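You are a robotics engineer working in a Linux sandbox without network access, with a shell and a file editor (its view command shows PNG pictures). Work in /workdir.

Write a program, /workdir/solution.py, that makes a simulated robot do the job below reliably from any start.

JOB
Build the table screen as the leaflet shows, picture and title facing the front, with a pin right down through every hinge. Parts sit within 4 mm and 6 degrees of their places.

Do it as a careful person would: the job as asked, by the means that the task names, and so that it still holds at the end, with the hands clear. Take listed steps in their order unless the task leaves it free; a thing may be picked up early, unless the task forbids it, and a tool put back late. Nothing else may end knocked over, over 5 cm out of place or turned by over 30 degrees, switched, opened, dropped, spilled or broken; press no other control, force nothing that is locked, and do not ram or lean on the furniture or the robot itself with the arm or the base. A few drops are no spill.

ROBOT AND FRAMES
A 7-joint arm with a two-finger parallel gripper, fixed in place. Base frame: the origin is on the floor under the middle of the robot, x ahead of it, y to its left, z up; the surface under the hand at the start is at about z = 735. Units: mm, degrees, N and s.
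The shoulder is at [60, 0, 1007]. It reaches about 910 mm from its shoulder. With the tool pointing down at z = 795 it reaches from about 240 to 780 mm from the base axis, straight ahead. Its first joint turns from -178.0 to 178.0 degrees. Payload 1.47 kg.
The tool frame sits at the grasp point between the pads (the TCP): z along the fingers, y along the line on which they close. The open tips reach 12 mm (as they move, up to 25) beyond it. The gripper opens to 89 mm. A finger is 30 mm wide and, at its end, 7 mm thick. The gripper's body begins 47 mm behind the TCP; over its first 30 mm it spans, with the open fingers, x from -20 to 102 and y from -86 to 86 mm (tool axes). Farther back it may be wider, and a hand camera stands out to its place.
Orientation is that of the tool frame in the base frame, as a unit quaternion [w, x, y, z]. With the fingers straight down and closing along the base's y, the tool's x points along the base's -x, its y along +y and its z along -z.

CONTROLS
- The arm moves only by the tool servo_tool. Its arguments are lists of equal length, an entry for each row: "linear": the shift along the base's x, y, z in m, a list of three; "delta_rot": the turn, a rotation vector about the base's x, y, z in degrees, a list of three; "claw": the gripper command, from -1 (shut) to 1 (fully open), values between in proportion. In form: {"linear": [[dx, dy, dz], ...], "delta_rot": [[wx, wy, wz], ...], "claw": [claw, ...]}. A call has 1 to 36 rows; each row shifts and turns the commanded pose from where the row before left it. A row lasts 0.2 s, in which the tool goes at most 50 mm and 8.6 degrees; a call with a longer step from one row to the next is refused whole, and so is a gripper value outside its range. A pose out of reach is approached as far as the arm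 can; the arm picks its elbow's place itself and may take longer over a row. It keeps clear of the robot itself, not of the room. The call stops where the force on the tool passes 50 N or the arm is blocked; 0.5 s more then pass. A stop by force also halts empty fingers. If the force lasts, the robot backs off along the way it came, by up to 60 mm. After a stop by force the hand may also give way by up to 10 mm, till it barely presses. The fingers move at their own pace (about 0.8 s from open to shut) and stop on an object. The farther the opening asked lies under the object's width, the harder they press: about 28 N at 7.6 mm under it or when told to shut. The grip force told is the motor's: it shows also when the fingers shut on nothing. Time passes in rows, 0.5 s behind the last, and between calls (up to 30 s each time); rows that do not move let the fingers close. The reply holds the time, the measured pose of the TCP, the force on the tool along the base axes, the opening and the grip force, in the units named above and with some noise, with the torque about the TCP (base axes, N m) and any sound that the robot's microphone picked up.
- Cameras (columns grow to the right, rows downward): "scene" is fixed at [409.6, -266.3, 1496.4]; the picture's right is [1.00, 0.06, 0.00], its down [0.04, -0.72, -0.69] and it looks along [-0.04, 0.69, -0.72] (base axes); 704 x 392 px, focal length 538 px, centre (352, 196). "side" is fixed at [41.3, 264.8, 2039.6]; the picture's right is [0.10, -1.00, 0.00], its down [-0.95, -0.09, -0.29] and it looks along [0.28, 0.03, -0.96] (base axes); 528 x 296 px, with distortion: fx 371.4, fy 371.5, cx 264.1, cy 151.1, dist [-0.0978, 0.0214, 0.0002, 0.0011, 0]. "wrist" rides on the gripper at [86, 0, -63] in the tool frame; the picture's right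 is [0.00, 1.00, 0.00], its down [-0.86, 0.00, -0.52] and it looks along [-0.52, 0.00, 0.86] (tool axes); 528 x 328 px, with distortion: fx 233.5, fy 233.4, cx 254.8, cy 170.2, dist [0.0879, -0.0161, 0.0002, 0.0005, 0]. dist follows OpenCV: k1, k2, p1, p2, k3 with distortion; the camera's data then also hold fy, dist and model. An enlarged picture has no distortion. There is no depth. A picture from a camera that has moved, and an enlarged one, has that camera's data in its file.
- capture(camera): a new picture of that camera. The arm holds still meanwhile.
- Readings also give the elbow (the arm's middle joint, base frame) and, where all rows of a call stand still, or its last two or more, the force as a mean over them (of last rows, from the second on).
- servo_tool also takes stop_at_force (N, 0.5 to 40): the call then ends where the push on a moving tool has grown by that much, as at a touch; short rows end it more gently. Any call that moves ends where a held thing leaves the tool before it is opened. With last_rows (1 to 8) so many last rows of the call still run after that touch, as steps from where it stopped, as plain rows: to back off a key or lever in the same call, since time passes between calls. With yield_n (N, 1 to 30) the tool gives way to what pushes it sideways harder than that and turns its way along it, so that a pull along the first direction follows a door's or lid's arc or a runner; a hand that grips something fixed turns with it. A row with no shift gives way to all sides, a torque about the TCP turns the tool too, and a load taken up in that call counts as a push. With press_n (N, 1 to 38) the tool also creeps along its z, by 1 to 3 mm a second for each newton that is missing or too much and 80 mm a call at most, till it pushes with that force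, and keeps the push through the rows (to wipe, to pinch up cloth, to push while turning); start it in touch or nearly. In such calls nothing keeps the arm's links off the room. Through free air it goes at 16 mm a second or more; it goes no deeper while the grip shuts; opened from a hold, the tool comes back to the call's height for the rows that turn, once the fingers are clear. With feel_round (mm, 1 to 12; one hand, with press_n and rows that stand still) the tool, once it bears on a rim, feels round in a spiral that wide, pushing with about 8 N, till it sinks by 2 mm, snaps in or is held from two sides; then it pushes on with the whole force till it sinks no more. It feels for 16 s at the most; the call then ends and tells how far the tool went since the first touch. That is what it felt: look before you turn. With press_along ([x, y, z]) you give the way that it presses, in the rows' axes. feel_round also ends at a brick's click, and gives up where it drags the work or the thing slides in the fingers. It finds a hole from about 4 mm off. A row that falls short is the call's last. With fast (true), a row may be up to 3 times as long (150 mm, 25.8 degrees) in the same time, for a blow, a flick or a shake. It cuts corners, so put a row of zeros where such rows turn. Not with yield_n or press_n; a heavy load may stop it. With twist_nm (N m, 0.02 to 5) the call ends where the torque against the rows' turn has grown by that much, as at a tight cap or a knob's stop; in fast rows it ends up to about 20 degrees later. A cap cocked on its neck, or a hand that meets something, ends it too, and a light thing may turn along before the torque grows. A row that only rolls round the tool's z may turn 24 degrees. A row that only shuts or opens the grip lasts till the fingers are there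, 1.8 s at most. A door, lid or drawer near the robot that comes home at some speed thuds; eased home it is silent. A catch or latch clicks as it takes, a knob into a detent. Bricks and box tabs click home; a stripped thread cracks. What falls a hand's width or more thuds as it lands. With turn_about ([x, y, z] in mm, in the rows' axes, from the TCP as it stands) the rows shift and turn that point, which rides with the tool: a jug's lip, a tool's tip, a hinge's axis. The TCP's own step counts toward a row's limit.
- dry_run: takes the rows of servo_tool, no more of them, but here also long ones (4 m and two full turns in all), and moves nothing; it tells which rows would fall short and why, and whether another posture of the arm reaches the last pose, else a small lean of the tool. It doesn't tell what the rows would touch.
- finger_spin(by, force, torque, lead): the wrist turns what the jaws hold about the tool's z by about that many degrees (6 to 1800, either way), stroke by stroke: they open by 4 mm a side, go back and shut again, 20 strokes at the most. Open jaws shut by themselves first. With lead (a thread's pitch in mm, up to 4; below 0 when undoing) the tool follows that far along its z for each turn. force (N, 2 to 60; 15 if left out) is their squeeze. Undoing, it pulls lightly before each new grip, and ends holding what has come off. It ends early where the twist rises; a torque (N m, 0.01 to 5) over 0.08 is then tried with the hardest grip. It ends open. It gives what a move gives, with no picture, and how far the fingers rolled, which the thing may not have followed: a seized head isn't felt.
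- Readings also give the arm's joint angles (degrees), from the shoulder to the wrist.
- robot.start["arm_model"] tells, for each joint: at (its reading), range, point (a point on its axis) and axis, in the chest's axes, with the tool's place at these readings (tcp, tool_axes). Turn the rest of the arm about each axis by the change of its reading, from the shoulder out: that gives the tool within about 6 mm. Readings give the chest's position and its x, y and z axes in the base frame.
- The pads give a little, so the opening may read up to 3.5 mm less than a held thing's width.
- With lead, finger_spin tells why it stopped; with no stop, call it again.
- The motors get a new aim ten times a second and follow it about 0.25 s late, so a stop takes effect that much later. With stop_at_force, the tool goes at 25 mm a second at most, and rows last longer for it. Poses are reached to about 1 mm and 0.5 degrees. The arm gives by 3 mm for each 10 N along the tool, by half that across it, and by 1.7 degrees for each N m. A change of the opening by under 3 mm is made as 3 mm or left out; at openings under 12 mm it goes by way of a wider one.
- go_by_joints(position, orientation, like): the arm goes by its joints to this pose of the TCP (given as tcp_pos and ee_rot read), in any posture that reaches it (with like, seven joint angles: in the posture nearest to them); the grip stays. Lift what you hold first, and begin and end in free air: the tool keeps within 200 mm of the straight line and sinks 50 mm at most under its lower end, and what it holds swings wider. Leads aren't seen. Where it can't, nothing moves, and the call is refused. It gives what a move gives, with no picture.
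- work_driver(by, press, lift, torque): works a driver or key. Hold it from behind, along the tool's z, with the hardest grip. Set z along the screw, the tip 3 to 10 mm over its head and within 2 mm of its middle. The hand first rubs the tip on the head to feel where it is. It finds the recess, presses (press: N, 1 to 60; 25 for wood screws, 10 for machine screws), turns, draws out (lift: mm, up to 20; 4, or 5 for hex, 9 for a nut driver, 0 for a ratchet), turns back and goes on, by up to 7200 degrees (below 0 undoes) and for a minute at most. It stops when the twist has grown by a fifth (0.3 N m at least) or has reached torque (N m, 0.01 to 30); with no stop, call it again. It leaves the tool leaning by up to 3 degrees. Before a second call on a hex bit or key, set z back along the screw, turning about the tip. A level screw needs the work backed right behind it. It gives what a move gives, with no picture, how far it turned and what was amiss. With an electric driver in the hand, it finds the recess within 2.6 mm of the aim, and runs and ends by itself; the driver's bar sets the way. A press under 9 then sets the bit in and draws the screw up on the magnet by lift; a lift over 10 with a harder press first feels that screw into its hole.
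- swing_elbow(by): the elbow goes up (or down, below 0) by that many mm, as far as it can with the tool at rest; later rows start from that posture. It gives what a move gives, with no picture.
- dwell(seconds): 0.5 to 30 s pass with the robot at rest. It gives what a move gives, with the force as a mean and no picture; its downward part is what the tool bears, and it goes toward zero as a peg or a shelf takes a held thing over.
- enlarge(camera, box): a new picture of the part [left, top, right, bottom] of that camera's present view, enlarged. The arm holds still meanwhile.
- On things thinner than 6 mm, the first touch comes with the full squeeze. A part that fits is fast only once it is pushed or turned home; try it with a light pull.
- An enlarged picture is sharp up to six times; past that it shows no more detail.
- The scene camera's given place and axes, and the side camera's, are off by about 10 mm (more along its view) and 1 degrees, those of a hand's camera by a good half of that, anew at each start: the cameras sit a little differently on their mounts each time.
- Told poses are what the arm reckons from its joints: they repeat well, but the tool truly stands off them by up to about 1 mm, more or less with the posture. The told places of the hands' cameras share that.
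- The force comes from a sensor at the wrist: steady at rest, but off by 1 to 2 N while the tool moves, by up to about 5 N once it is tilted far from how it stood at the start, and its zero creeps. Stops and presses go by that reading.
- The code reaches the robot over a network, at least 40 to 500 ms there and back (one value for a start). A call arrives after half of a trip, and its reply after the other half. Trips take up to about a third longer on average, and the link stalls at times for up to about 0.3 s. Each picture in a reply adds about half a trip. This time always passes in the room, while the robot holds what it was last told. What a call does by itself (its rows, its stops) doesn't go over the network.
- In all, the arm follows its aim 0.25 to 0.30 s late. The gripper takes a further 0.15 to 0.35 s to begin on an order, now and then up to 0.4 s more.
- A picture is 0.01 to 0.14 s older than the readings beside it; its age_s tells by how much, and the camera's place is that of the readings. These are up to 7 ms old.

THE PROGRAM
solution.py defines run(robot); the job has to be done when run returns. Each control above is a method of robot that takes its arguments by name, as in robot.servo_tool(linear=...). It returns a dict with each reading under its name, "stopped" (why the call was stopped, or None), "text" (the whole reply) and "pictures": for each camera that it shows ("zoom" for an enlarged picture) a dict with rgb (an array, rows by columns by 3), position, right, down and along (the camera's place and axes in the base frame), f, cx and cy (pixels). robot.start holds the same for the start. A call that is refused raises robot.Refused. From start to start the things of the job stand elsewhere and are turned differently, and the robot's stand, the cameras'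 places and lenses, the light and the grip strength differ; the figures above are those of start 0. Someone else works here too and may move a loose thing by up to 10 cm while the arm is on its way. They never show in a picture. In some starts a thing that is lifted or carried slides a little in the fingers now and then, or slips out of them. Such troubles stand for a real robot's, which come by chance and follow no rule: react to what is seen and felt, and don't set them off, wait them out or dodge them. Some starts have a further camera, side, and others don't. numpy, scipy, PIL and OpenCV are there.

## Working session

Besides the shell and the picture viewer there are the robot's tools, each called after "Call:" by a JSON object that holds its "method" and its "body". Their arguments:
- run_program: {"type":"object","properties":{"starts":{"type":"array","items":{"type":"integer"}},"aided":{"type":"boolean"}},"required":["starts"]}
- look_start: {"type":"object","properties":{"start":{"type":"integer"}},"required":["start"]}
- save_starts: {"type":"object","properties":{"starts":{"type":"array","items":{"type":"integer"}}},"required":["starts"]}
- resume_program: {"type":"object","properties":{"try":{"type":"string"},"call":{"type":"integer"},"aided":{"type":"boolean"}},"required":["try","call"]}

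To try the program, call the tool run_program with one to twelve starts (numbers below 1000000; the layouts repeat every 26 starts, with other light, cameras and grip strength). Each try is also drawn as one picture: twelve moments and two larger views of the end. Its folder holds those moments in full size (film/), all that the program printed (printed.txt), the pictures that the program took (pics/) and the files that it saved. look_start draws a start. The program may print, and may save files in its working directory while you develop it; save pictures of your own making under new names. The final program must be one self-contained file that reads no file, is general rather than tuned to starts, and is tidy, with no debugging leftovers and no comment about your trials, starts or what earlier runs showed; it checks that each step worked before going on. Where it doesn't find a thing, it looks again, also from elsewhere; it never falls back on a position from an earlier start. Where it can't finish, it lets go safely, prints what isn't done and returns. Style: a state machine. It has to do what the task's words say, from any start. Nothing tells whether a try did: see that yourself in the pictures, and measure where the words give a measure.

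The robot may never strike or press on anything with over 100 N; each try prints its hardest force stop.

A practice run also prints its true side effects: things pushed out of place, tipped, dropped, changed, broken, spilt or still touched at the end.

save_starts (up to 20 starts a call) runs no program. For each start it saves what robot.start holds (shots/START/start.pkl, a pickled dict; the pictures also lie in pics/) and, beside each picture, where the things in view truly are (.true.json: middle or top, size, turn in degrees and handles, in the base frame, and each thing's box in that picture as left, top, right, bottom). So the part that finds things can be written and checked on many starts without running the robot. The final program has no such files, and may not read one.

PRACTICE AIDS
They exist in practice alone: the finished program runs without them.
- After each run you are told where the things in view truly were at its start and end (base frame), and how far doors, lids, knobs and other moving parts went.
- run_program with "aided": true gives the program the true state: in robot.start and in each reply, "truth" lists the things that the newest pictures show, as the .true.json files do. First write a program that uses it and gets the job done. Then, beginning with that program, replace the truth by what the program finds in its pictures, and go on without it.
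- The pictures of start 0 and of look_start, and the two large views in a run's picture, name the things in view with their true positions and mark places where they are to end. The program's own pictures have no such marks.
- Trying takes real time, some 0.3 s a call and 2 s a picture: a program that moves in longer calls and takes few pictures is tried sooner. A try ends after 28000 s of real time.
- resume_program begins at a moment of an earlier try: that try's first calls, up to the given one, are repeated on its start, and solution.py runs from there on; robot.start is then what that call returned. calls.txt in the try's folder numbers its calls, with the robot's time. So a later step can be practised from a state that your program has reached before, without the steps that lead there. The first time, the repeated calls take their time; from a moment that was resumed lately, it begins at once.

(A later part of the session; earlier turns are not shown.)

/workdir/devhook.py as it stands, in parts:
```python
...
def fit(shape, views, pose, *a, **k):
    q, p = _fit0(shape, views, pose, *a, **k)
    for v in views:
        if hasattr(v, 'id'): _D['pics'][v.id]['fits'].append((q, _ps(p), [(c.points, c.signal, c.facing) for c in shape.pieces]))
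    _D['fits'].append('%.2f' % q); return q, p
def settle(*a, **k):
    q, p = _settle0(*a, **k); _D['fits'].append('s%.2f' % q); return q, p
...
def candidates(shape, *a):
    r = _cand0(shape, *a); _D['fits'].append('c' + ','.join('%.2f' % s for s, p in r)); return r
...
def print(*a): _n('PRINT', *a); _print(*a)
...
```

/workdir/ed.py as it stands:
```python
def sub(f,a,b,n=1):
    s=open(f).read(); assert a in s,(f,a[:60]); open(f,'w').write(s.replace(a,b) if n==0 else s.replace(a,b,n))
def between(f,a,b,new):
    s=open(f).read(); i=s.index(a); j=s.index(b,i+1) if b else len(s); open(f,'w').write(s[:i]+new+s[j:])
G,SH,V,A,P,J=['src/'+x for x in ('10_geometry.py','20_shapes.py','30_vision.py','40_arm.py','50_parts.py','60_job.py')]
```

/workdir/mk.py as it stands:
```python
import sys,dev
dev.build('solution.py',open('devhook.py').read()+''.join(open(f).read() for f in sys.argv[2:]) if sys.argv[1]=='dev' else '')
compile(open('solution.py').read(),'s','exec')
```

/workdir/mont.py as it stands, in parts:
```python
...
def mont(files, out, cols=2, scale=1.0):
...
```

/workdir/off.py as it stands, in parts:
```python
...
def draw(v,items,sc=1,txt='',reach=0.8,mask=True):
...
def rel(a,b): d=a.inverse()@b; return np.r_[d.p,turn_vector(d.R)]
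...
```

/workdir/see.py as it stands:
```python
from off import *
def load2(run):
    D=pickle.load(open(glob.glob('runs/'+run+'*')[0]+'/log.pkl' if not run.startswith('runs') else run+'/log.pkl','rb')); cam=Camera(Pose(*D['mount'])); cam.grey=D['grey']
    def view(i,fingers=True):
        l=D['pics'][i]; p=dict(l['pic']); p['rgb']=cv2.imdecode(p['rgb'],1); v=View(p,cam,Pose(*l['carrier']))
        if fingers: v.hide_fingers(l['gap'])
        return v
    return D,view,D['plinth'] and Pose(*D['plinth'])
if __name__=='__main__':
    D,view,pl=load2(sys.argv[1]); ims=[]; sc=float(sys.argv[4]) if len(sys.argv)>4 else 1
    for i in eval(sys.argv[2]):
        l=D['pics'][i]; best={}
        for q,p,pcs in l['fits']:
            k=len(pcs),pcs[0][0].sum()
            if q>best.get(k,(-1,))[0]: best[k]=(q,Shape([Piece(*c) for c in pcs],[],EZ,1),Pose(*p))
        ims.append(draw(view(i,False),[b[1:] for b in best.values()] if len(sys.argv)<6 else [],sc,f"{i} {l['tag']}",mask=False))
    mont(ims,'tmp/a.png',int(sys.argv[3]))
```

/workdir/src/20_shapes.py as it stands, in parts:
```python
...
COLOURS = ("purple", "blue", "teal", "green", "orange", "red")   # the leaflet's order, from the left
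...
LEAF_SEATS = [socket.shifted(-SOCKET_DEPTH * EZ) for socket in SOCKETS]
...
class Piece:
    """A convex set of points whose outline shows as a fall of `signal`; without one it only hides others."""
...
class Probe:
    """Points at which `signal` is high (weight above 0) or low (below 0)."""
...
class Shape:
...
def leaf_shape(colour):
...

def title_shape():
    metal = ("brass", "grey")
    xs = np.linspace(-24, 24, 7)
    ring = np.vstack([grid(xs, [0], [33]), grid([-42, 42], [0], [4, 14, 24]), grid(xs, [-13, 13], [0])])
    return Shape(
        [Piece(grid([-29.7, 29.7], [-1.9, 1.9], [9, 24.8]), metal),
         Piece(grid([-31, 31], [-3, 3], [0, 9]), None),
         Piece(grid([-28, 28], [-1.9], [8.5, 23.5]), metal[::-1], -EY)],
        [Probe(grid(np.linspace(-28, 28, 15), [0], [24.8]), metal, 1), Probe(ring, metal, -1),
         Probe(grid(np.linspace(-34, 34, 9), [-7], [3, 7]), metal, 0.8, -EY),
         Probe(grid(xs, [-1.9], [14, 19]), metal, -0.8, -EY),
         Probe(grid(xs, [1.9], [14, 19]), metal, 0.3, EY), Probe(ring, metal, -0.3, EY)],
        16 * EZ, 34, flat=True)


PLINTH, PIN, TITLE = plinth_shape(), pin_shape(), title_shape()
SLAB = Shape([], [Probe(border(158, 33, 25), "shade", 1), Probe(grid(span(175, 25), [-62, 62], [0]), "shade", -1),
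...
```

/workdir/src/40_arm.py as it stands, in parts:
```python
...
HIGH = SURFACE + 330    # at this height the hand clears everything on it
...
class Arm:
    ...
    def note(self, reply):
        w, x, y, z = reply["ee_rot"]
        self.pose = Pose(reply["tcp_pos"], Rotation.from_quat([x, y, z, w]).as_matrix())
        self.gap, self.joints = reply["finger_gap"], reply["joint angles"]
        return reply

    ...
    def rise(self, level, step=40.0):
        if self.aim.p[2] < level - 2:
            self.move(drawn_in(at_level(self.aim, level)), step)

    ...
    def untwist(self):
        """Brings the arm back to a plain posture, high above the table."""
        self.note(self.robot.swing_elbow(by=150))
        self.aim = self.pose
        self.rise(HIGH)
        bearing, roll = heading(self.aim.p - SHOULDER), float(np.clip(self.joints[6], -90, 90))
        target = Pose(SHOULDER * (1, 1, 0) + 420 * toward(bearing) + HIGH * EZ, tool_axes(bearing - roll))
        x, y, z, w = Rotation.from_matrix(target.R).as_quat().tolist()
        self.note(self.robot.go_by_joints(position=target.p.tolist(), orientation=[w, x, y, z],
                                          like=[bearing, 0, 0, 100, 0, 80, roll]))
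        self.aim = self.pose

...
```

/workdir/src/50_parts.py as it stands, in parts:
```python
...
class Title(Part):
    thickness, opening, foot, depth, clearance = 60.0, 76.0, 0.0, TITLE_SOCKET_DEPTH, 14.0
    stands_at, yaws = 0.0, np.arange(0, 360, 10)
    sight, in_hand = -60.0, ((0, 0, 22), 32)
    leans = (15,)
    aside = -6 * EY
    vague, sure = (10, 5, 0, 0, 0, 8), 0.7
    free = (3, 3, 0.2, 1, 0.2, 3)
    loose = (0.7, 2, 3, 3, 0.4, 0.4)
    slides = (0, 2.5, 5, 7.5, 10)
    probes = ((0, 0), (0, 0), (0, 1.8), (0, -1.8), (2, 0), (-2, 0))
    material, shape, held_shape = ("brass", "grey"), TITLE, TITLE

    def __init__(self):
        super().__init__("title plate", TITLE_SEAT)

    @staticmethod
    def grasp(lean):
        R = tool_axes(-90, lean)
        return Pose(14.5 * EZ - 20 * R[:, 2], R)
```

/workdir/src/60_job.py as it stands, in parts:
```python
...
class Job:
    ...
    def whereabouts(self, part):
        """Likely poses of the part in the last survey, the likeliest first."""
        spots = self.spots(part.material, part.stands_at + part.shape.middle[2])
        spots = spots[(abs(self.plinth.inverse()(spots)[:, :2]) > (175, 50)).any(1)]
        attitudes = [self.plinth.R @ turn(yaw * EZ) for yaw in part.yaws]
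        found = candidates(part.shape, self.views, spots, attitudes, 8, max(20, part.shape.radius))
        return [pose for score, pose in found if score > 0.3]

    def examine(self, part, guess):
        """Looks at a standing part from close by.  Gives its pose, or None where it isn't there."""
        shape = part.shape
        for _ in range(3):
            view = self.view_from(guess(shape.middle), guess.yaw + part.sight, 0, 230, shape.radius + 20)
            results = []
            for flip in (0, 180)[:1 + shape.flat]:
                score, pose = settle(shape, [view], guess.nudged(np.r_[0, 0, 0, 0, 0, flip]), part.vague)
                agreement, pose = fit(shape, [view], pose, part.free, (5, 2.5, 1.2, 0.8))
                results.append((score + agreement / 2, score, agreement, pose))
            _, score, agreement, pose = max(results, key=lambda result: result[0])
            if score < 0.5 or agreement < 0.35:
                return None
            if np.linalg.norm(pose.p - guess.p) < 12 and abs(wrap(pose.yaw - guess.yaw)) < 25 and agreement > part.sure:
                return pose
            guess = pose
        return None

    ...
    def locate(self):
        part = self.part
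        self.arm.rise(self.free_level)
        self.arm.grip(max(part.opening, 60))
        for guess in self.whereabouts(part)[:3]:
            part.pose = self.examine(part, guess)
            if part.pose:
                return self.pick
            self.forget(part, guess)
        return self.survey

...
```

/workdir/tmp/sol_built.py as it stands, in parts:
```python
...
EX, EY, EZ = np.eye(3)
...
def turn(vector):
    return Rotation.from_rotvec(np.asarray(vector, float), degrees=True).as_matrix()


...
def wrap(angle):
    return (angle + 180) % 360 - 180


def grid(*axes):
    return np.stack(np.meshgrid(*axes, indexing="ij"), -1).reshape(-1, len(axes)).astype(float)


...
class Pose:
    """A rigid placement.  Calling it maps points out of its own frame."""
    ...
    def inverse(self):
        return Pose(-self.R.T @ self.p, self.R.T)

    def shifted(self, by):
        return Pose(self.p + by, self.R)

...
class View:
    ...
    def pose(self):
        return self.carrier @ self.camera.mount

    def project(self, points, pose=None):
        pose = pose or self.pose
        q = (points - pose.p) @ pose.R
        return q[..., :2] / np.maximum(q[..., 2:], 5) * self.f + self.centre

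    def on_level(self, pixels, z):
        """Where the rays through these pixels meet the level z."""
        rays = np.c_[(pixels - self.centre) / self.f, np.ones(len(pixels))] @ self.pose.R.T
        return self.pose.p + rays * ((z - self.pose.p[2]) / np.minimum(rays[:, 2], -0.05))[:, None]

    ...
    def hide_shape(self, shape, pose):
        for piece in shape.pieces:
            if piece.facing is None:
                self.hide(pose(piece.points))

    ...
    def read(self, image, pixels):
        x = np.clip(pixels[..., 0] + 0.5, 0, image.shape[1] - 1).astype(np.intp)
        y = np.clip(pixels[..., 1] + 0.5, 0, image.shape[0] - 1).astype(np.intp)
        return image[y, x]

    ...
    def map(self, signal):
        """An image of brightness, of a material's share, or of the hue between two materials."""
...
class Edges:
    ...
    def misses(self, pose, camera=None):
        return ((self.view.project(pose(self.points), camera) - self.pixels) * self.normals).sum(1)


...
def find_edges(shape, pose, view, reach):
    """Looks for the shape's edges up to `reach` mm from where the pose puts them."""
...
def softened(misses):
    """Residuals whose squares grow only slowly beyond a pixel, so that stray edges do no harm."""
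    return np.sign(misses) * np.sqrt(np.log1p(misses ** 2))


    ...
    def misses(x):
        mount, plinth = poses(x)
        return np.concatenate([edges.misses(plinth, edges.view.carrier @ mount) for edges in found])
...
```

```bash
cd /workdir && awk '$1>255 && $1<400' runs/014_start10/notes.txt | cut -c1-260; awk '$2>270 && $2<284' runs/014_start10/calls.txt | cut -c1-200 | head; grep -n "held thing" -B6 runs/014_start10/calls.txt | cut -c1-200 | head -12; python3 - <<'E'
from see import *
D,view,pl=load2('014_start10')
for i in (27,28,31,32):
    print(i,[(t['name'],pl.inverse()(t['centre']),t.get('tilt')) for t in D['pics'][i]['truth'] if 'orange' in t['name']])
E
python3 see.py 014_start10 "[66,67]" 2 1.4
```

```text
 261.8    seen green leaf #26 [0.89 0.39 0.33] 1.5 [ 0.3 -0.2  1.2  0.3  0.3 -0.1] TRUE [-0.9  0.2 -1. ] tilt 0
 267.2 examine orange leaf #27 [c1.18,0.41,0.28,0.26,0.23,0.18,0.17,0.13 s1.00 0.93 s0.66 0.46] [-252. -152.  -30.] [-249.8 -150.4  -29.8    0.1   -0.    -0.1] TRUE [0.  0.3 0. ] tilt 0
 280.7    TEXT ['stopped in row 6: the held thing left the tool; the commanded pose is now the measured one'] [49.1, -0.6, 27.0, 119.8, 0.3, 60.3, 121.3]
 280.7 PRINT carry: stopped in row 6: the held thing left the tool; the commanded pose is now the measured one
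 283.6    TEXT ['out of reach, approached as far as the arm can: row 1'] [49.1, -0.6, 27.1, 119.7, 0.2, 60.4, 121.3]
 287.2 UNTWIST [72.4, -11.6, 3.4, 113.2, 0.7, 78.3, 89.4]
 318.0 survey #31 []
 326.0 examine orange leaf #32 [c1.13,0.43,0.30,0.30,0.25,0.21,0.18,0.14 s1.02 0.95 s0.60 0.44] [-252. -152.  -30.] [-249.6 -149.6  -29.9    0.2   -0.    -0.2] TRUE [0.5 0.2 0.1] tilt 0
 350.6    measure #33 [0.33 0.41 0.33 0.33 0.82 0.80 0.81 0.81 0.99] slid [  0.5   0.  -16.1   0.1   1.    0.1] seat [0.  0.1 0. ] TRUE [-0.3  0.1 -1.7] tilt 0
 358.4    touch at [0.  1.  2.2]
 365.1    seen orange leaf #34 [0.87 0.30 0.44] 0.5 [ 0.5 -0.4  0.1 -0.  -0.2 -0.6] TRUE [-0.1  0.1  0.1] tilt 0
 369.4 examine red leaf #35 [c1.06,0.41,0.23,0.12 s0.97 0.92 s0.70 0.63] [244.  28. -30.] [245.2  24.9 -29.9   0.2   0.    0.1] TRUE [0.3 0.3 0.1] tilt 0
 391.4    measure #36 [0.74 0.71 0.79 0.79 0.57 0.57 0.24 0.19 1.00] slid [ 1.4  0.  -5.2  0.1 -0.6  0.1] seat [-0.3  0.1 -0. ] TRUE [ 0.3 -0.5 -0.3] tilt 1
 399.9    touch at [ 0.7  0.4 -0.6]
120 270.2 s servo_tool
121 271.6 s servo_tool
122 275.4 s servo_tool
123 277.1 s servo_tool
124 278.9 s servo_tool
125 280.7 s servo_tool
126 282.6 s servo_tool
127 283.6 s swing_elbow
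27 [('orange screen leaf', array([-249.8, -150.3,   26.2]), 0)]
28 [('orange screen leaf', array([-249.1, -149.6,   26.2]), 0)]
31 [('orange screen leaf', array([-249.1, -149.6,   26.2]), 0)]
32 [('orange screen leaf', array([-249.1, -149.6,   26.2]), 0)]
```

View /workdir/tmp/a.png

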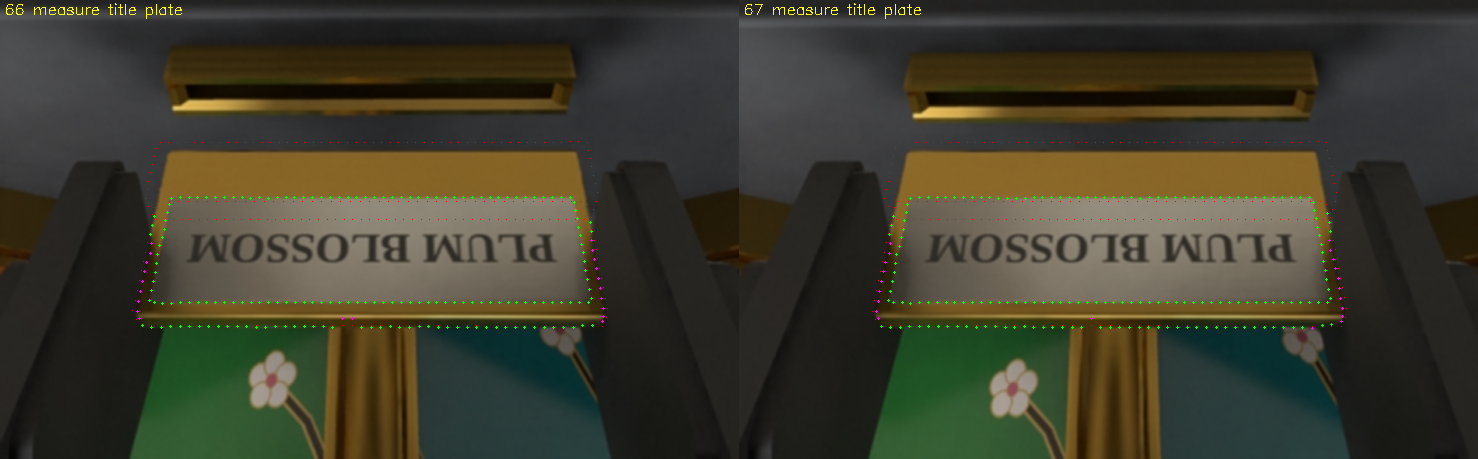

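```bash
cd /workdir && cat > t_title2.py <<'E'
from see import *
metal=("brass","grey")
def shp(d):
    hx,hy,top,lx,l0,l1=d
    return Shape([Piece(grid([-hx,hx],[-hy,hy],[0,top]),metal),Piece(grid([-lx,lx],[-hy],[l0,l1]),metal[::-1],-EY)],[],16*EZ,34)
d0=np.array([29.7,1.9,24.8,28,8.5,23.5])
items=[]
for r in ('011_start0','014_start9','014_start10','014_start13','014_start14'):
    D,view,pl=load2(r)
    for i,l in enumerate(D['pics']):
        if l['tag']=='measure title plate':
            v=view(i,False); q,p,_=max(l['fits'],key=lambda f:f[0]); p=Pose(*p)
            t=[t for t in l['truth'] if 'title' in t['name']][0]
            q,p=fit(shp(d0),[v],p,(1,2,2,.5,.3,.3),(2,1,.6))
            items.append((v,p,np.array(t['centre']),v.carrier))
            print(r,i,'%.2f'%q,p.inverse()(t['centre'])-[0,0,12.4],t['size'],l['gap'])
ims=[draw(v,[(shp(d0),p)],1.4,'',mask=False) for v,p,_,_ in items[1:8:4]]
mont(ims,'tmp/a.png',2)
# residuals by edge
for name,sel in (('bottom',lambda P:P[:,2]<0.01),('top',lambda P:P[:,2]>24.79),('side',lambda P:(abs(P[:,0])>29.69)&(P[:,2]>.1)&(P[:,2]<14)),('lside',lambda P:(abs(abs(P[:,0])-28)<.01)&(P[:,2]>8.6)&(P[:,2]<23.4)),('l0',lambda P:abs(P[:,2]-8.5)<.001),('l1',lambda P:abs(P[:,2]-23.5)<.001)):
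    R=[]
    for v,p,t,c in items:
        p=p.shifted(p.R@np.array([0,1.2,0])*0)
        e=find_edges(shp(d0),p,v,1.0); m=e.misses(p)[sel(e.points)]; R.append(np.median(m) if len(m) else np.nan)
    print(name,np.array(R))
E
python3 t_title2.py
```

```text
011_start0 61 0.09 [  0.1 -37.4  10.8] [60.0, 4.0, 25.0] 60.0
014_start9 61 0.75 [-0.2  0.7  0.9] [60.0, 4.0, 25.0] 59.9
014_start9 62 0.75 [0.4 0.7 0.6] [60.0, 4.0, 25.0] 59.9
014_start9 63 0.75 [-0.3  0.5  0.9] [60.0, 4.0, 25.0] 59.9
014_start9 64 0.75 [0.1 0.4 0.6] [60.0, 4.0, 25.0] 59.9
014_start10 66 0.74 [-0.   0.6  0. ] [60.0, 4.0, 25.0] 60.2
014_start10 67 0.73 [-0.4  0.9  0.1] [60.0, 4.0, 25.0] 60.2
014_start10 68 0.73 [-0.   0.8 -0.1] [60.0, 4.0, 25.0] 60.2
014_start10 69 0.74 [0.  0.7 0.4] [60.0, 4.0, 25.0] 60.2
014_start13 68 0.75 [0.3 0.9 0.1] [60.0, 4.0, 25.0] 60.0
014_start13 69 0.75 [-0.   0.3  0.6] [60.0, 4.0, 25.0] 60.0
014_start13 70 0.75 [0.3 0.4 0. ] [60.0, 4.0, 25.0] 60.0
014_start13 71 0.73 [ 0.5  0.8 -0.2] [60.0, 4.0, 25.0] 60.0
014_start14 62 0.76 [ 0.8  0.3 -0.4] [60.0, 4.0, 25.0] 59.8
014_start14 63 0.75 [ 0.8  0.7 -0.4] [60.0, 4.0, 25.0] 59.8
014_start14 64 0.77 [ 0.7  0.1 -0.3] [60.0, 4.0, 25.0] 59.8
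014_start14 65 0.75 [ 0.2  0.  -0.4] [60.0, 4.0, 25.0] 59.8
bottom [nan 0.8 0.8 0.8 0.8 0.9 0.9 0.9 0.8 0.8 0.9 0.8 0.8 0.7 0.8 0.9 1.1]
top [-0.2 -0.3 -0.3 -0.3 -0.3 -0.3 -0.3 -0.4 -0.3 -0.3 -0.3 -0.4 -0.3 -0.3 -0.3 -0.2 -0.2]
side [ 0.3 -0.4 -0.3 -0.3 -0.4 -0.4 -0.4 -0.3 -0.4 -0.4 -0.3 -0.4 -0.4 -0.4 -0.5 -0.5 -0.4]
lside [-0.8 -0.4 -0.4 -0.4 -0.4 -0.4 -0.2 -0.3 -0.2 -0.2 -0.3 -0.3 -0.3 -0.3 -0.3 -0.3 -0.4]
l0 [ 0.9 -1.8 -1.8 -1.9 -1.9 -1.9 -1.9 -1.9 -1.9 -2.  -1.9 -2.  -2.  -1.9 -1.9 -1.9 -1.8]
l1 [0.5 0.2 0.2 0.2 0.1 0.2 0.2 0.2 0.2 0.1 0.1 0.1 0.2 0.2 0.2 0.2 0.2]
```

View /workdir/tmp/a.png

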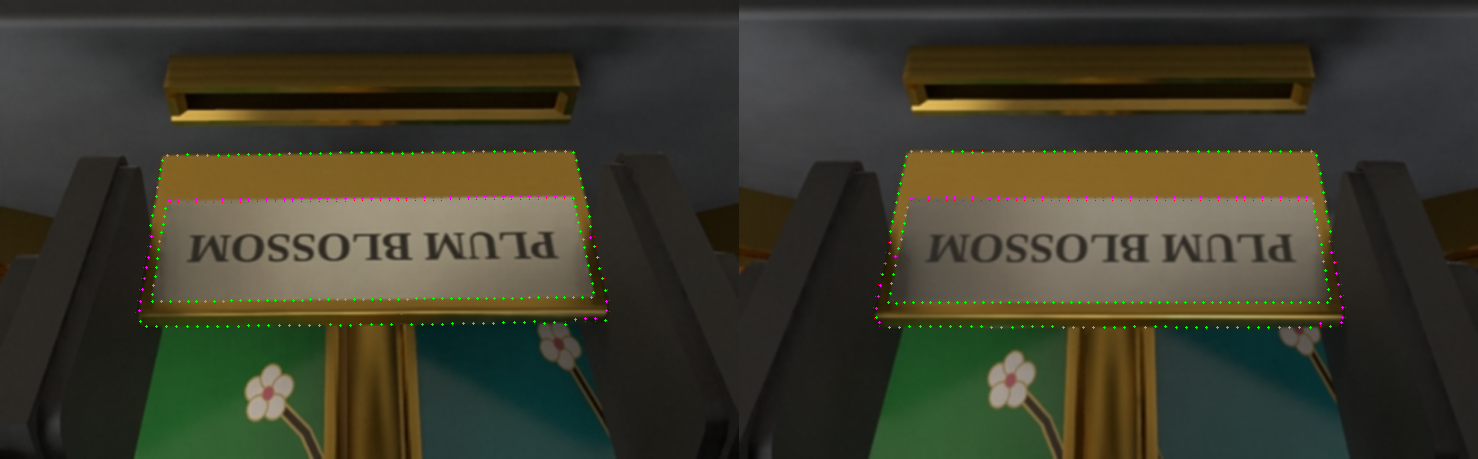

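```bash
cd /workdir && cat > t_title2.py <<'E'
from see import *
metal=("brass","grey")
def shp(d):
    hx,hy,top,lx,l0,l1=d
    return Shape([Piece(grid([-hx,hx],[-hy,hy],[0,top]),metal),Piece(grid([-lx,lx],[-hy],[l0,l1]),metal[::-1],-EY)],[],16*EZ,34)
items=[]
for r in ('014_start9','014_start10','014_start13','014_start14'):
    D,view,pl=load2(r)
    for i,l in enumerate(D['pics']):
        if l['tag']=='measure title plate':
            q,p,_=max(l['fits'],key=lambda f:f[0]); t=[t for t in l['truth'] if 'title' in t['name']][0]
            items.append((view(i),Pose(*p),np.array(t['centre'])))
np.set_printoptions(precision=2)
for d in ((30,2,25,28,8,24),(30,2,25,28,8,23.5),(30,2,24.8,28.2,8,23.5),(30,1.9,24.8,28.3,8,23.7),(30,1.8,24.8,28.2,8.1,23.5)):
    out=[]
    for v,p0,t in items:
        q,p=fit(shp(d),[v],p0,(1,2,2,1,.3,.3),(2,1,.6)); e=find_edges(shp(d),p,v,.6)
        out.append(np.r_[q,np.median(abs(e.misses(p))),p.inverse()(t)-[0,0,12.5],rel(p0,p)[3]])
    print(d,np.mean(out,0))
E
python3 t_title2.py
```

```text
(30, 2, 25, 28, 8, 24) [1.   0.36 0.22 0.37 0.17 4.62]
(30, 2, 25, 28, 8, 23.5) [ 0.97  0.28  0.2  -0.22  0.44  2.32]
(30, 2, 24.8, 28.2, 8, 23.5) [ 1.    0.15  0.22 -0.13  0.35  2.26]
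(30, 1.9, 24.8, 28.3, 8, 23.7) [ 0.99  0.26  0.23 -0.03  0.39  2.9 ]
(30, 1.8, 24.8, 28.2, 8.1, 23.5) [0.99 0.4  0.22 0.24 0.23 2.21]
```

```bash
cd /workdir && cat >> t_title2.py <<'E'
print()
for d in ((30,2,25,28,8,24),(30,2,24.8,28.2,8,23.5),(30,2,25,28.2,8,23.7),(30,2,25,28.25,8.1,23.75)):
  for tl in (0.2,0.5):
    out=[]
    for v,p0,t in items:
        p0=Pose(p0.p,turn(p0.yaw*EZ))
        q,p=fit(shp(d),[v],p0,(1,1,2,tl,.3,.3),(2,1,.6)); e=find_edges(shp(d),p,v,.6)
        out.append(np.r_[q,np.median(abs(e.misses(p))),p0.R.T@(t-p.p)-[0,0,12.5],rel(p0,p)[3]])
    print(d,tl,np.mean(out,0))
E
python3 t_title2.py | tail -8
```

```text
(30, 2, 25, 28, 8, 24) 0.2 [ 0.67  0.43 -0.   -2.18  1.52  0.64]
(30, 2, 25, 28, 8, 24) 0.5 [ 0.99  0.42  0.23 -0.87  0.41  3.8 ]
(30, 2, 24.8, 28.2, 8, 23.5) 0.2 [ 0.99  0.39  0.23 -0.82  0.67  0.82]
(30, 2, 24.8, 28.2, 8, 23.5) 0.5 [ 1.    0.16  0.24 -0.68  0.4   2.  ]
(30, 2, 25, 28.2, 8, 23.7) 0.2 [ 0.91  0.45  0.12 -1.86  1.33  0.82]
(30, 2, 25, 28.2, 8, 23.7) 0.5 [ 0.99  0.22  0.24 -0.97  0.56  2.71]
(30, 2, 25, 28.25, 8.1, 23.75) 0.2 [ 0.97  0.66  0.23 -1.12  0.97  0.97]
(30, 2, 25, 28.25, 8.1, 23.75) 0.5 [ 1.    0.18  0.24 -0.95  0.58  2.73]
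```

```bash
cd /workdir && cat >> t_title2.py <<'E'
print()
d0=np.array((30,2,24.8,28.2,8,23.5)); F=[]
for v,p0,t in items:
    p0=Pose(p0.p,turn(p0.yaw*EZ)); q,p=fit(shp(d0),[v],p0,(1,1,2,.2,.3,.3),(2,1,.6))
    e=find_edges(shp(d0),p,v,.6); F.append((e,Pose(p.p+p0.R@[0,-.7,.5],turn(p.yaw*EZ))))
def res(d):
    R=[]
    for e,p in F:
        P=e.points.copy(); lab=(abs(P[:,0])<28.21)&(P[:,2]>7.99)&(P[:,2]<23.51)&(P[:,1]<-1.99)
        P[lab,0]*=d[3]/d0[3]; P[lab,2]=d[4]+(P[lab,2]-8)/15.5*(d[5]-d[4]); P[~lab,0]*=d[0]/30; P[~lab,2]=d[1]+P[~lab,2]/24.8*(d[2]-d[1])
        R.append(softened(((e.view.project(p(P))-e.pixels)*e.normals).sum(1)))
    return np.concatenate(R)
r=least_squares(res,[30,0,24.8,28.2,8,23.5]); print(r.x,np.median(abs(r.fun)))
for d in ((29.8,2,24.8,28,8,23.5),(29.7,2,24.7,28,8,23.4)):
  for tl in (0.3,1):
    out=[]
    for v,p0,t in items:
        p0=Pose(p0.p,turn(p0.yaw*EZ))
        q,p=fit(shp(d),[v],p0,(1,1,2,tl,.3,.3),(2,1,.6)); e=find_edges(shp(d),p,v,.6)
        out.append(np.r_[q,np.median(abs(e.misses(p))),p0.R.T@(t-p.p)-[0,0,12.5],rel(p0,p)[3]])
    print(d,tl,np.mean(out,0))
E
python3 t_title2.py | tail -5
```

```text
[29.88  0.16 24.48 28.23  7.85 23.04] 0.1786594053287585
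(29.8, 2, 24.8, 28, 8, 23.5) 0.3 [ 0.98  0.3   0.21 -0.36  0.28  1.7 ]
(29.8, 2, 24.8, 28, 8, 23.5) 1 [ 1.    0.16  0.23 -0.13 -0.04  2.89]
(29.7, 2, 24.7, 28, 8, 23.4) 0.3 [1.   0.27 0.22 0.02 0.05 1.57]
(29.7, 2, 24.7, 28, 8, 23.4) 1 [ 1.    0.18  0.23  0.13 -0.19  2.61]
```

```bash
cd /workdir && python3 - <<'E'
from ed import *
between(SH,'def title_shape():','PLINTH, PIN','''def title_shape(held=False):
    metal = ("brass", "grey")
    label = Piece(grid([-28, 28], [-2], [8, 23.4]), metal[::-1], -EY)
    plate = Piece(grid([-29.7, 29.7], [-2, 2], [0 if held else 9, 24.7]), metal)
    xs = np.linspace(-24, 24, 7)
    ring = np.vstack([grid(xs, [0], [33]), grid([-42, 42], [0], [4, 14, 24]), grid(xs, [-13, 13], [0])])
    return Shape(
        [plate, label] + ([] if held else [Piece(grid([-31, 31], [-3, 3], [0, 9]), None)]),
        [Probe(grid(np.linspace(-28, 28, 15), [0], [24.7]), metal, 1), Probe(ring, metal, -1),
         Probe(grid(np.linspace(-34, 34, 9), [-7], [3, 7]), metal, 0.8, -EY),
         Probe(grid(xs, [-2], [14, 19]), metal, -0.8, -EY),
         Probe(grid(xs, [2], [14, 19]), metal, 0.3, EY), Probe(ring, metal, -0.3, EY)],
        16 * EZ, 34, flat=True)


''')
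sub(P,'TITLE, TITLE','TITLE, title_shape(held=True)')
sub(P,'loose = (0.7, 2, 3, 3, 0.4, 0.4)','loose = (0.7, 0.7, 3, 0.5, 0.4, 0.4)')
sub(P,'(0, 1.8), (0, -1.8), (2, 0), (-2, 0))\n    material, shape, held_shape = ("','(0, -1.3), (0, 1.3), (2, 0), (-2, 0), (0, -2.6), (0, 2.6))\n    material, shape, held_shape = ("')
sub(J,'self.whereabouts(part)[:3]','self.whereabouts(part)[:5]')
sub(A,'''        self.note(self.robot.swing_elbow(by=150))
        self.aim = self.pose
        self.rise(HIGH)
''','''        try:
            self.rise(HIGH)
        except Trouble:
            self.note(self.robot.swing_elbow(by=150))
            self.aim = self.pose
            self.rise(HIGH)
''')
E
python3 mk.py dev; python3 see.py 014_start13 "[56,57,58,59]" 2 1
```

```text
(no output)
```

View /workdir/tmp/a.png

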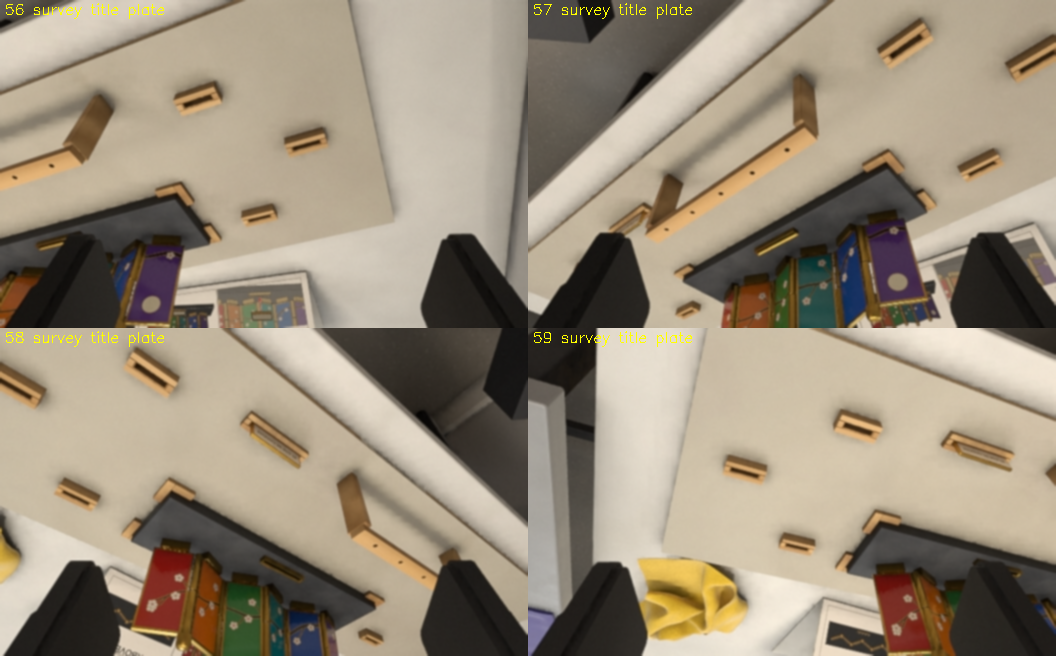

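```bash
cd /workdir && cat > t_title.py <<'E'
from see import *
def spots(views,pl,material,height):
    P=[]
    for v in views:
        r,c=np.nonzero((v.map(material)>0.5)&(v.clear>0)); P.append(v.on_level(np.c_[c,r],pl.p[2]-30+height))
    l=pl.inverse()(np.vstack(P)); l=l[(abs(l[:,0])<420)&(abs(l[:,1]+70)<170)]; l=l[(abs(l[:,:2])>(175,50)).any(1)]
    c=np.unique((l[:,:2]/4).round(),axis=0)*4
    return pl(np.c_[c,np.full(len(c),-30+height)])
metal=("brass","grey"); xs=np.linspace(-24,24,7)
top=grid(np.linspace(-28,28,15),[0],[24.7]); hold=grid(np.linspace(-34,34,11),[-7],[3,7]); lab=grid(xs,[-2],[14,19])
ring=np.vstack([grid(xs,[0],[33]),grid([-42,42],[0],[4,14,24]),grid(xs,[-13,13],[0])])
above=grid(xs,[0],[36]); front=grid(xs,[-15],[0]); ends=grid([-44,44],[-7,0],[3,8])
def mk(P): return Shape([],P,16*EZ,34,flat=True)
V={'cur':TITLE,
 'b':mk([Probe(top,metal,.8),Probe(hold,metal,1.4,-EY),Probe(lab,metal,-.4,-EY),Probe(above,metal,-.7),Probe(front,metal,-.7,-EY),Probe(ends,metal,-.4,-EY)]),
 'c':mk([Probe(top,metal,.7),Probe(hold,"wood",.7,-EY),Probe(ring,metal,-.7),Probe(ring,"wood",-.7,-EY)]),
 'd':mk([Probe(top,metal,.8),Probe(hold,"wood",.5,-EY),Probe(ring,metal,-.8),Probe(ring,"wood",-.3,-EY),Probe(lab,"brass",-.4,-EY)]),
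}
for r in ('012_start4','012_start6','012_start8','014_start9','014_start10','014_start13','014_start14'):
    D,view,pl=load2(r); S=[i for i,l in enumerate(D['pics']) if 'survey title' in l['tag']][:4]
    vs=[view(i) for i in S]
    for v in vs:
        for k in range(6): v.hide_shape(leaf_shape(COLOURS[k]),pl@LEAF_SEATS[k])
    sp=spots(vs,pl,metal,16); out=[]
    for k,sh in V.items():
        c=candidates(sh,vs,sp,[pl.R@turn(y*EZ) for y in range(0,360,10)],5,34)
        out.append(k+' '+' '.join(('*%.2f' if np.linalg.norm(pl.inverse()(p.p)[:2]-(125,-165))<15 and abs(wrap(p.yaw-pl.yaw))<20 else '%.2f')%s for s,p in c))
    print(r,' | '.join(out))
E
python3 t_title.py
```

```text
012_start4 cur *0.89 0.36 0.33 0.27 0.27 | b 0.83 0.70 0.52 0.51 0.49 | c 0.86 0.57 0.50 0.50 0.45 | d 0.67 0.49 0.46 0.41 0.38
012_start6 cur *0.86 0.31 0.30 0.26 0.26 | b 1.00 0.50 0.50 0.48 0.48 | c 0.71 0.55 0.51 0.47 0.42 | d 0.55 0.50 0.47 0.45 0.37
012_start8 cur *0.88 0.37 0.34 0.27 0.27 | b 1.10 0.54 0.53 0.52 0.50 | c 0.84 0.55 0.52 0.49 0.42 | d 0.69 0.49 0.45 0.43 0.36
014_start9 cur 0.72 0.64 *0.56 0.40 0.40 | b *0.83 0.58 0.52 0.49 0.43 | c *0.76 0.47 0.45 0.42 0.37 | d *0.70 0.54 0.48 0.40 0.40
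014_start10 cur 0.71 0.61 *0.45 0.43 0.42 | b *0.72 0.47 0.44 0.39 0.38 | c *0.72 0.47 0.38 0.38 0.38 | d *0.64 0.53 0.44 0.36 0.35
014_start13 cur 0.72 0.58 0.47 0.44 *0.38 | b *0.64 0.53 0.47 0.46 0.38 | c *0.70 0.46 0.43 0.41 0.41 | d *0.60 0.53 0.43 0.42 0.41
014_start14 cur 0.74 0.65 *0.53 0.43 0.41 | b *0.82 0.58 0.52 0.51 0.35 | c *0.78 0.48 0.39 0.36 0.35 | d *0.71 0.55 0.45 0.38 0.37
```

```bash
cd /workdir && python3 - <<'E'
from ed import *
between(SH,'def title_shape(held','PLINTH, PIN','''def title_shape(held=False):
    metal = ("brass", "grey")
    xs = np.linspace(-24, 24, 7)
    pieces = [Piece(grid([-29.7, 29.7], [-2, 2], [0 if held else 9, 24.7]), metal),
              Piece(grid([-28, 28], [-2], [8, 23.4]), metal[::-1], -EY)]
    if not held:
        pieces.append(Piece(grid([-31, 31], [-3, 3], [0, 9]), None))
    ring = np.vstack([grid(xs, [0], [33]), grid([-42, 42], [0], [4, 14, 24]), grid(xs, [-13, 13], [0])])
    probes = [Probe(grid(np.linspace(-28, 28, 15), [0], [24.7]), metal, 0.7),
              Probe(ring, metal, -0.7), Probe(ring, "wood", -0.7)]
    for side in (-1, 1):
        holder = grid(np.linspace(-34, 34, 11), [7 * side], [3, 7])
        probes += [Probe(holder, "wood", 0.7, side * EY), Probe(holder, metal, -0.4 * side, side * EY),
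                   Probe(grid(xs, [2 * side], [14, 19]), metal, 0.4 * side, side * EY)]
    return Shape(pieces, probes, 16 * EZ, 34, flat=True)


''')
E
python3 mk.py dev; python3 - <<'E'
import re
s=open('/workdir/t_title.py').read()
s=s.replace("for r in ('012_start4'","V={'cur':TITLE}\nfor r in ('012_start4'")
s+='''
    for i,l in enumerate(D['pics']):
        if l['tag']=='examine title plate' and i<70:
            v=view(i); c=v.on_level(np.array([[264.,164.]]),pl.p[2]-14)[0]; out=[]
            if np.linalg.norm(pl.inverse()(c)[:2]-(125,-165))>40: continue
            for fl in (0,180):
                g=Pose(c-16*EZ,pl.R@turn(fl*EZ)); s,p=settle(TITLE,[v],g,Title.vague); q,p=fit(TITLE,[v],p,Title.free,(5,2.5,1.2,.8))
                out.append('s%.2f q%.2f %s %d'%(s,q,pl.inverse()(p.p)[:2],wrap(p.yaw-pl.yaw)))
            print('    ',i,'front' if pl.inverse()(v.pose.p)[1]<-165 else 'back',out)
'''
open('/workdir/t_title.py','w').write(s)
E
python3 t_title.py
```

```text
012_start4 cur *1.14 0.59 0.58 0.54 0.49
     54 front ['s1.09 q0.75 [ 124.8 -165. ] 0', 's0.93 q1.00 [ 124.8 -165.3] -179']
     61 back ['s1.41 q0.59 [ 124.8 -163. ] -4', 's0.86 q0.49 [ 124.9 -165.4] 179']
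     68 front ['s1.07 q0.73 [ 125. -165.] 0', 's0.92 q0.98 [ 124.9 -165.3] -179']
012_start6 cur *1.02 0.55 0.52 0.49 0.48
     60 back ['s1.27 q0.98 [ 125.2 -164.8] 0', 's0.74 q0.43 [ 125.2 -165.2] 179']
012_start8 cur *1.15 0.56 0.55 0.53 0.50
     54 front ['s1.13 q0.99 [ 124.6 -165.1] 0', 's0.94 q0.98 [ 124.7 -165.4] -179']
     61 back ['s1.44 q0.84 [ 124.8 -161.9] 0', 's0.73 q0.44 [ 124.9 -165.4] 179']
     68 front ['s1.13 q0.92 [ 124.4 -165.2] 0', 's0.94 q0.98 [ 124.5 -165.5] -179']
014_start9 cur *0.85 0.72 0.58 0.47 0.44
     60 front ['s1.20 q0.99 [ 124.7 -164.9] 0', 's1.05 q0.96 [ 124.7 -165.1] -179']
014_start10 cur *0.79 0.71 0.56 0.42 0.40
     65 front ['s1.11 q0.94 [ 125.  -164.9] 0', 's0.92 q0.98 [ 125.  -165.1] 179']
014_start13 cur *0.75 0.69 0.53 0.44 0.44
     67 front ['s1.13 q0.87 [ 124.9 -164.9] 0', 's0.98 q0.96 [ 125.  -165.1] 179']
014_start14 cur *0.85 0.69 0.59 0.43 0.39
     61 front ['s1.13 q0.97 [ 124.7 -164.8] 0', 's0.96 q0.98 [ 124.8 -165. ] 179']
```

```bash
cd /workdir && python3 - <<'E'
from ed import *
sub(SH,'-0.4 * side','-0.6 * side'); sub(SH,'metal, 0.4 * side','metal, 0.6 * side')
sub(J,'score + agreement / 2','score + agreement / 4'); sub(P,'(10, 5, 0, 0, 0, 8), 0.7','(10, 5, 0, 0, 0, 8), 0.65')
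E
python3 mk.py dev
```

```text
(no output)
```

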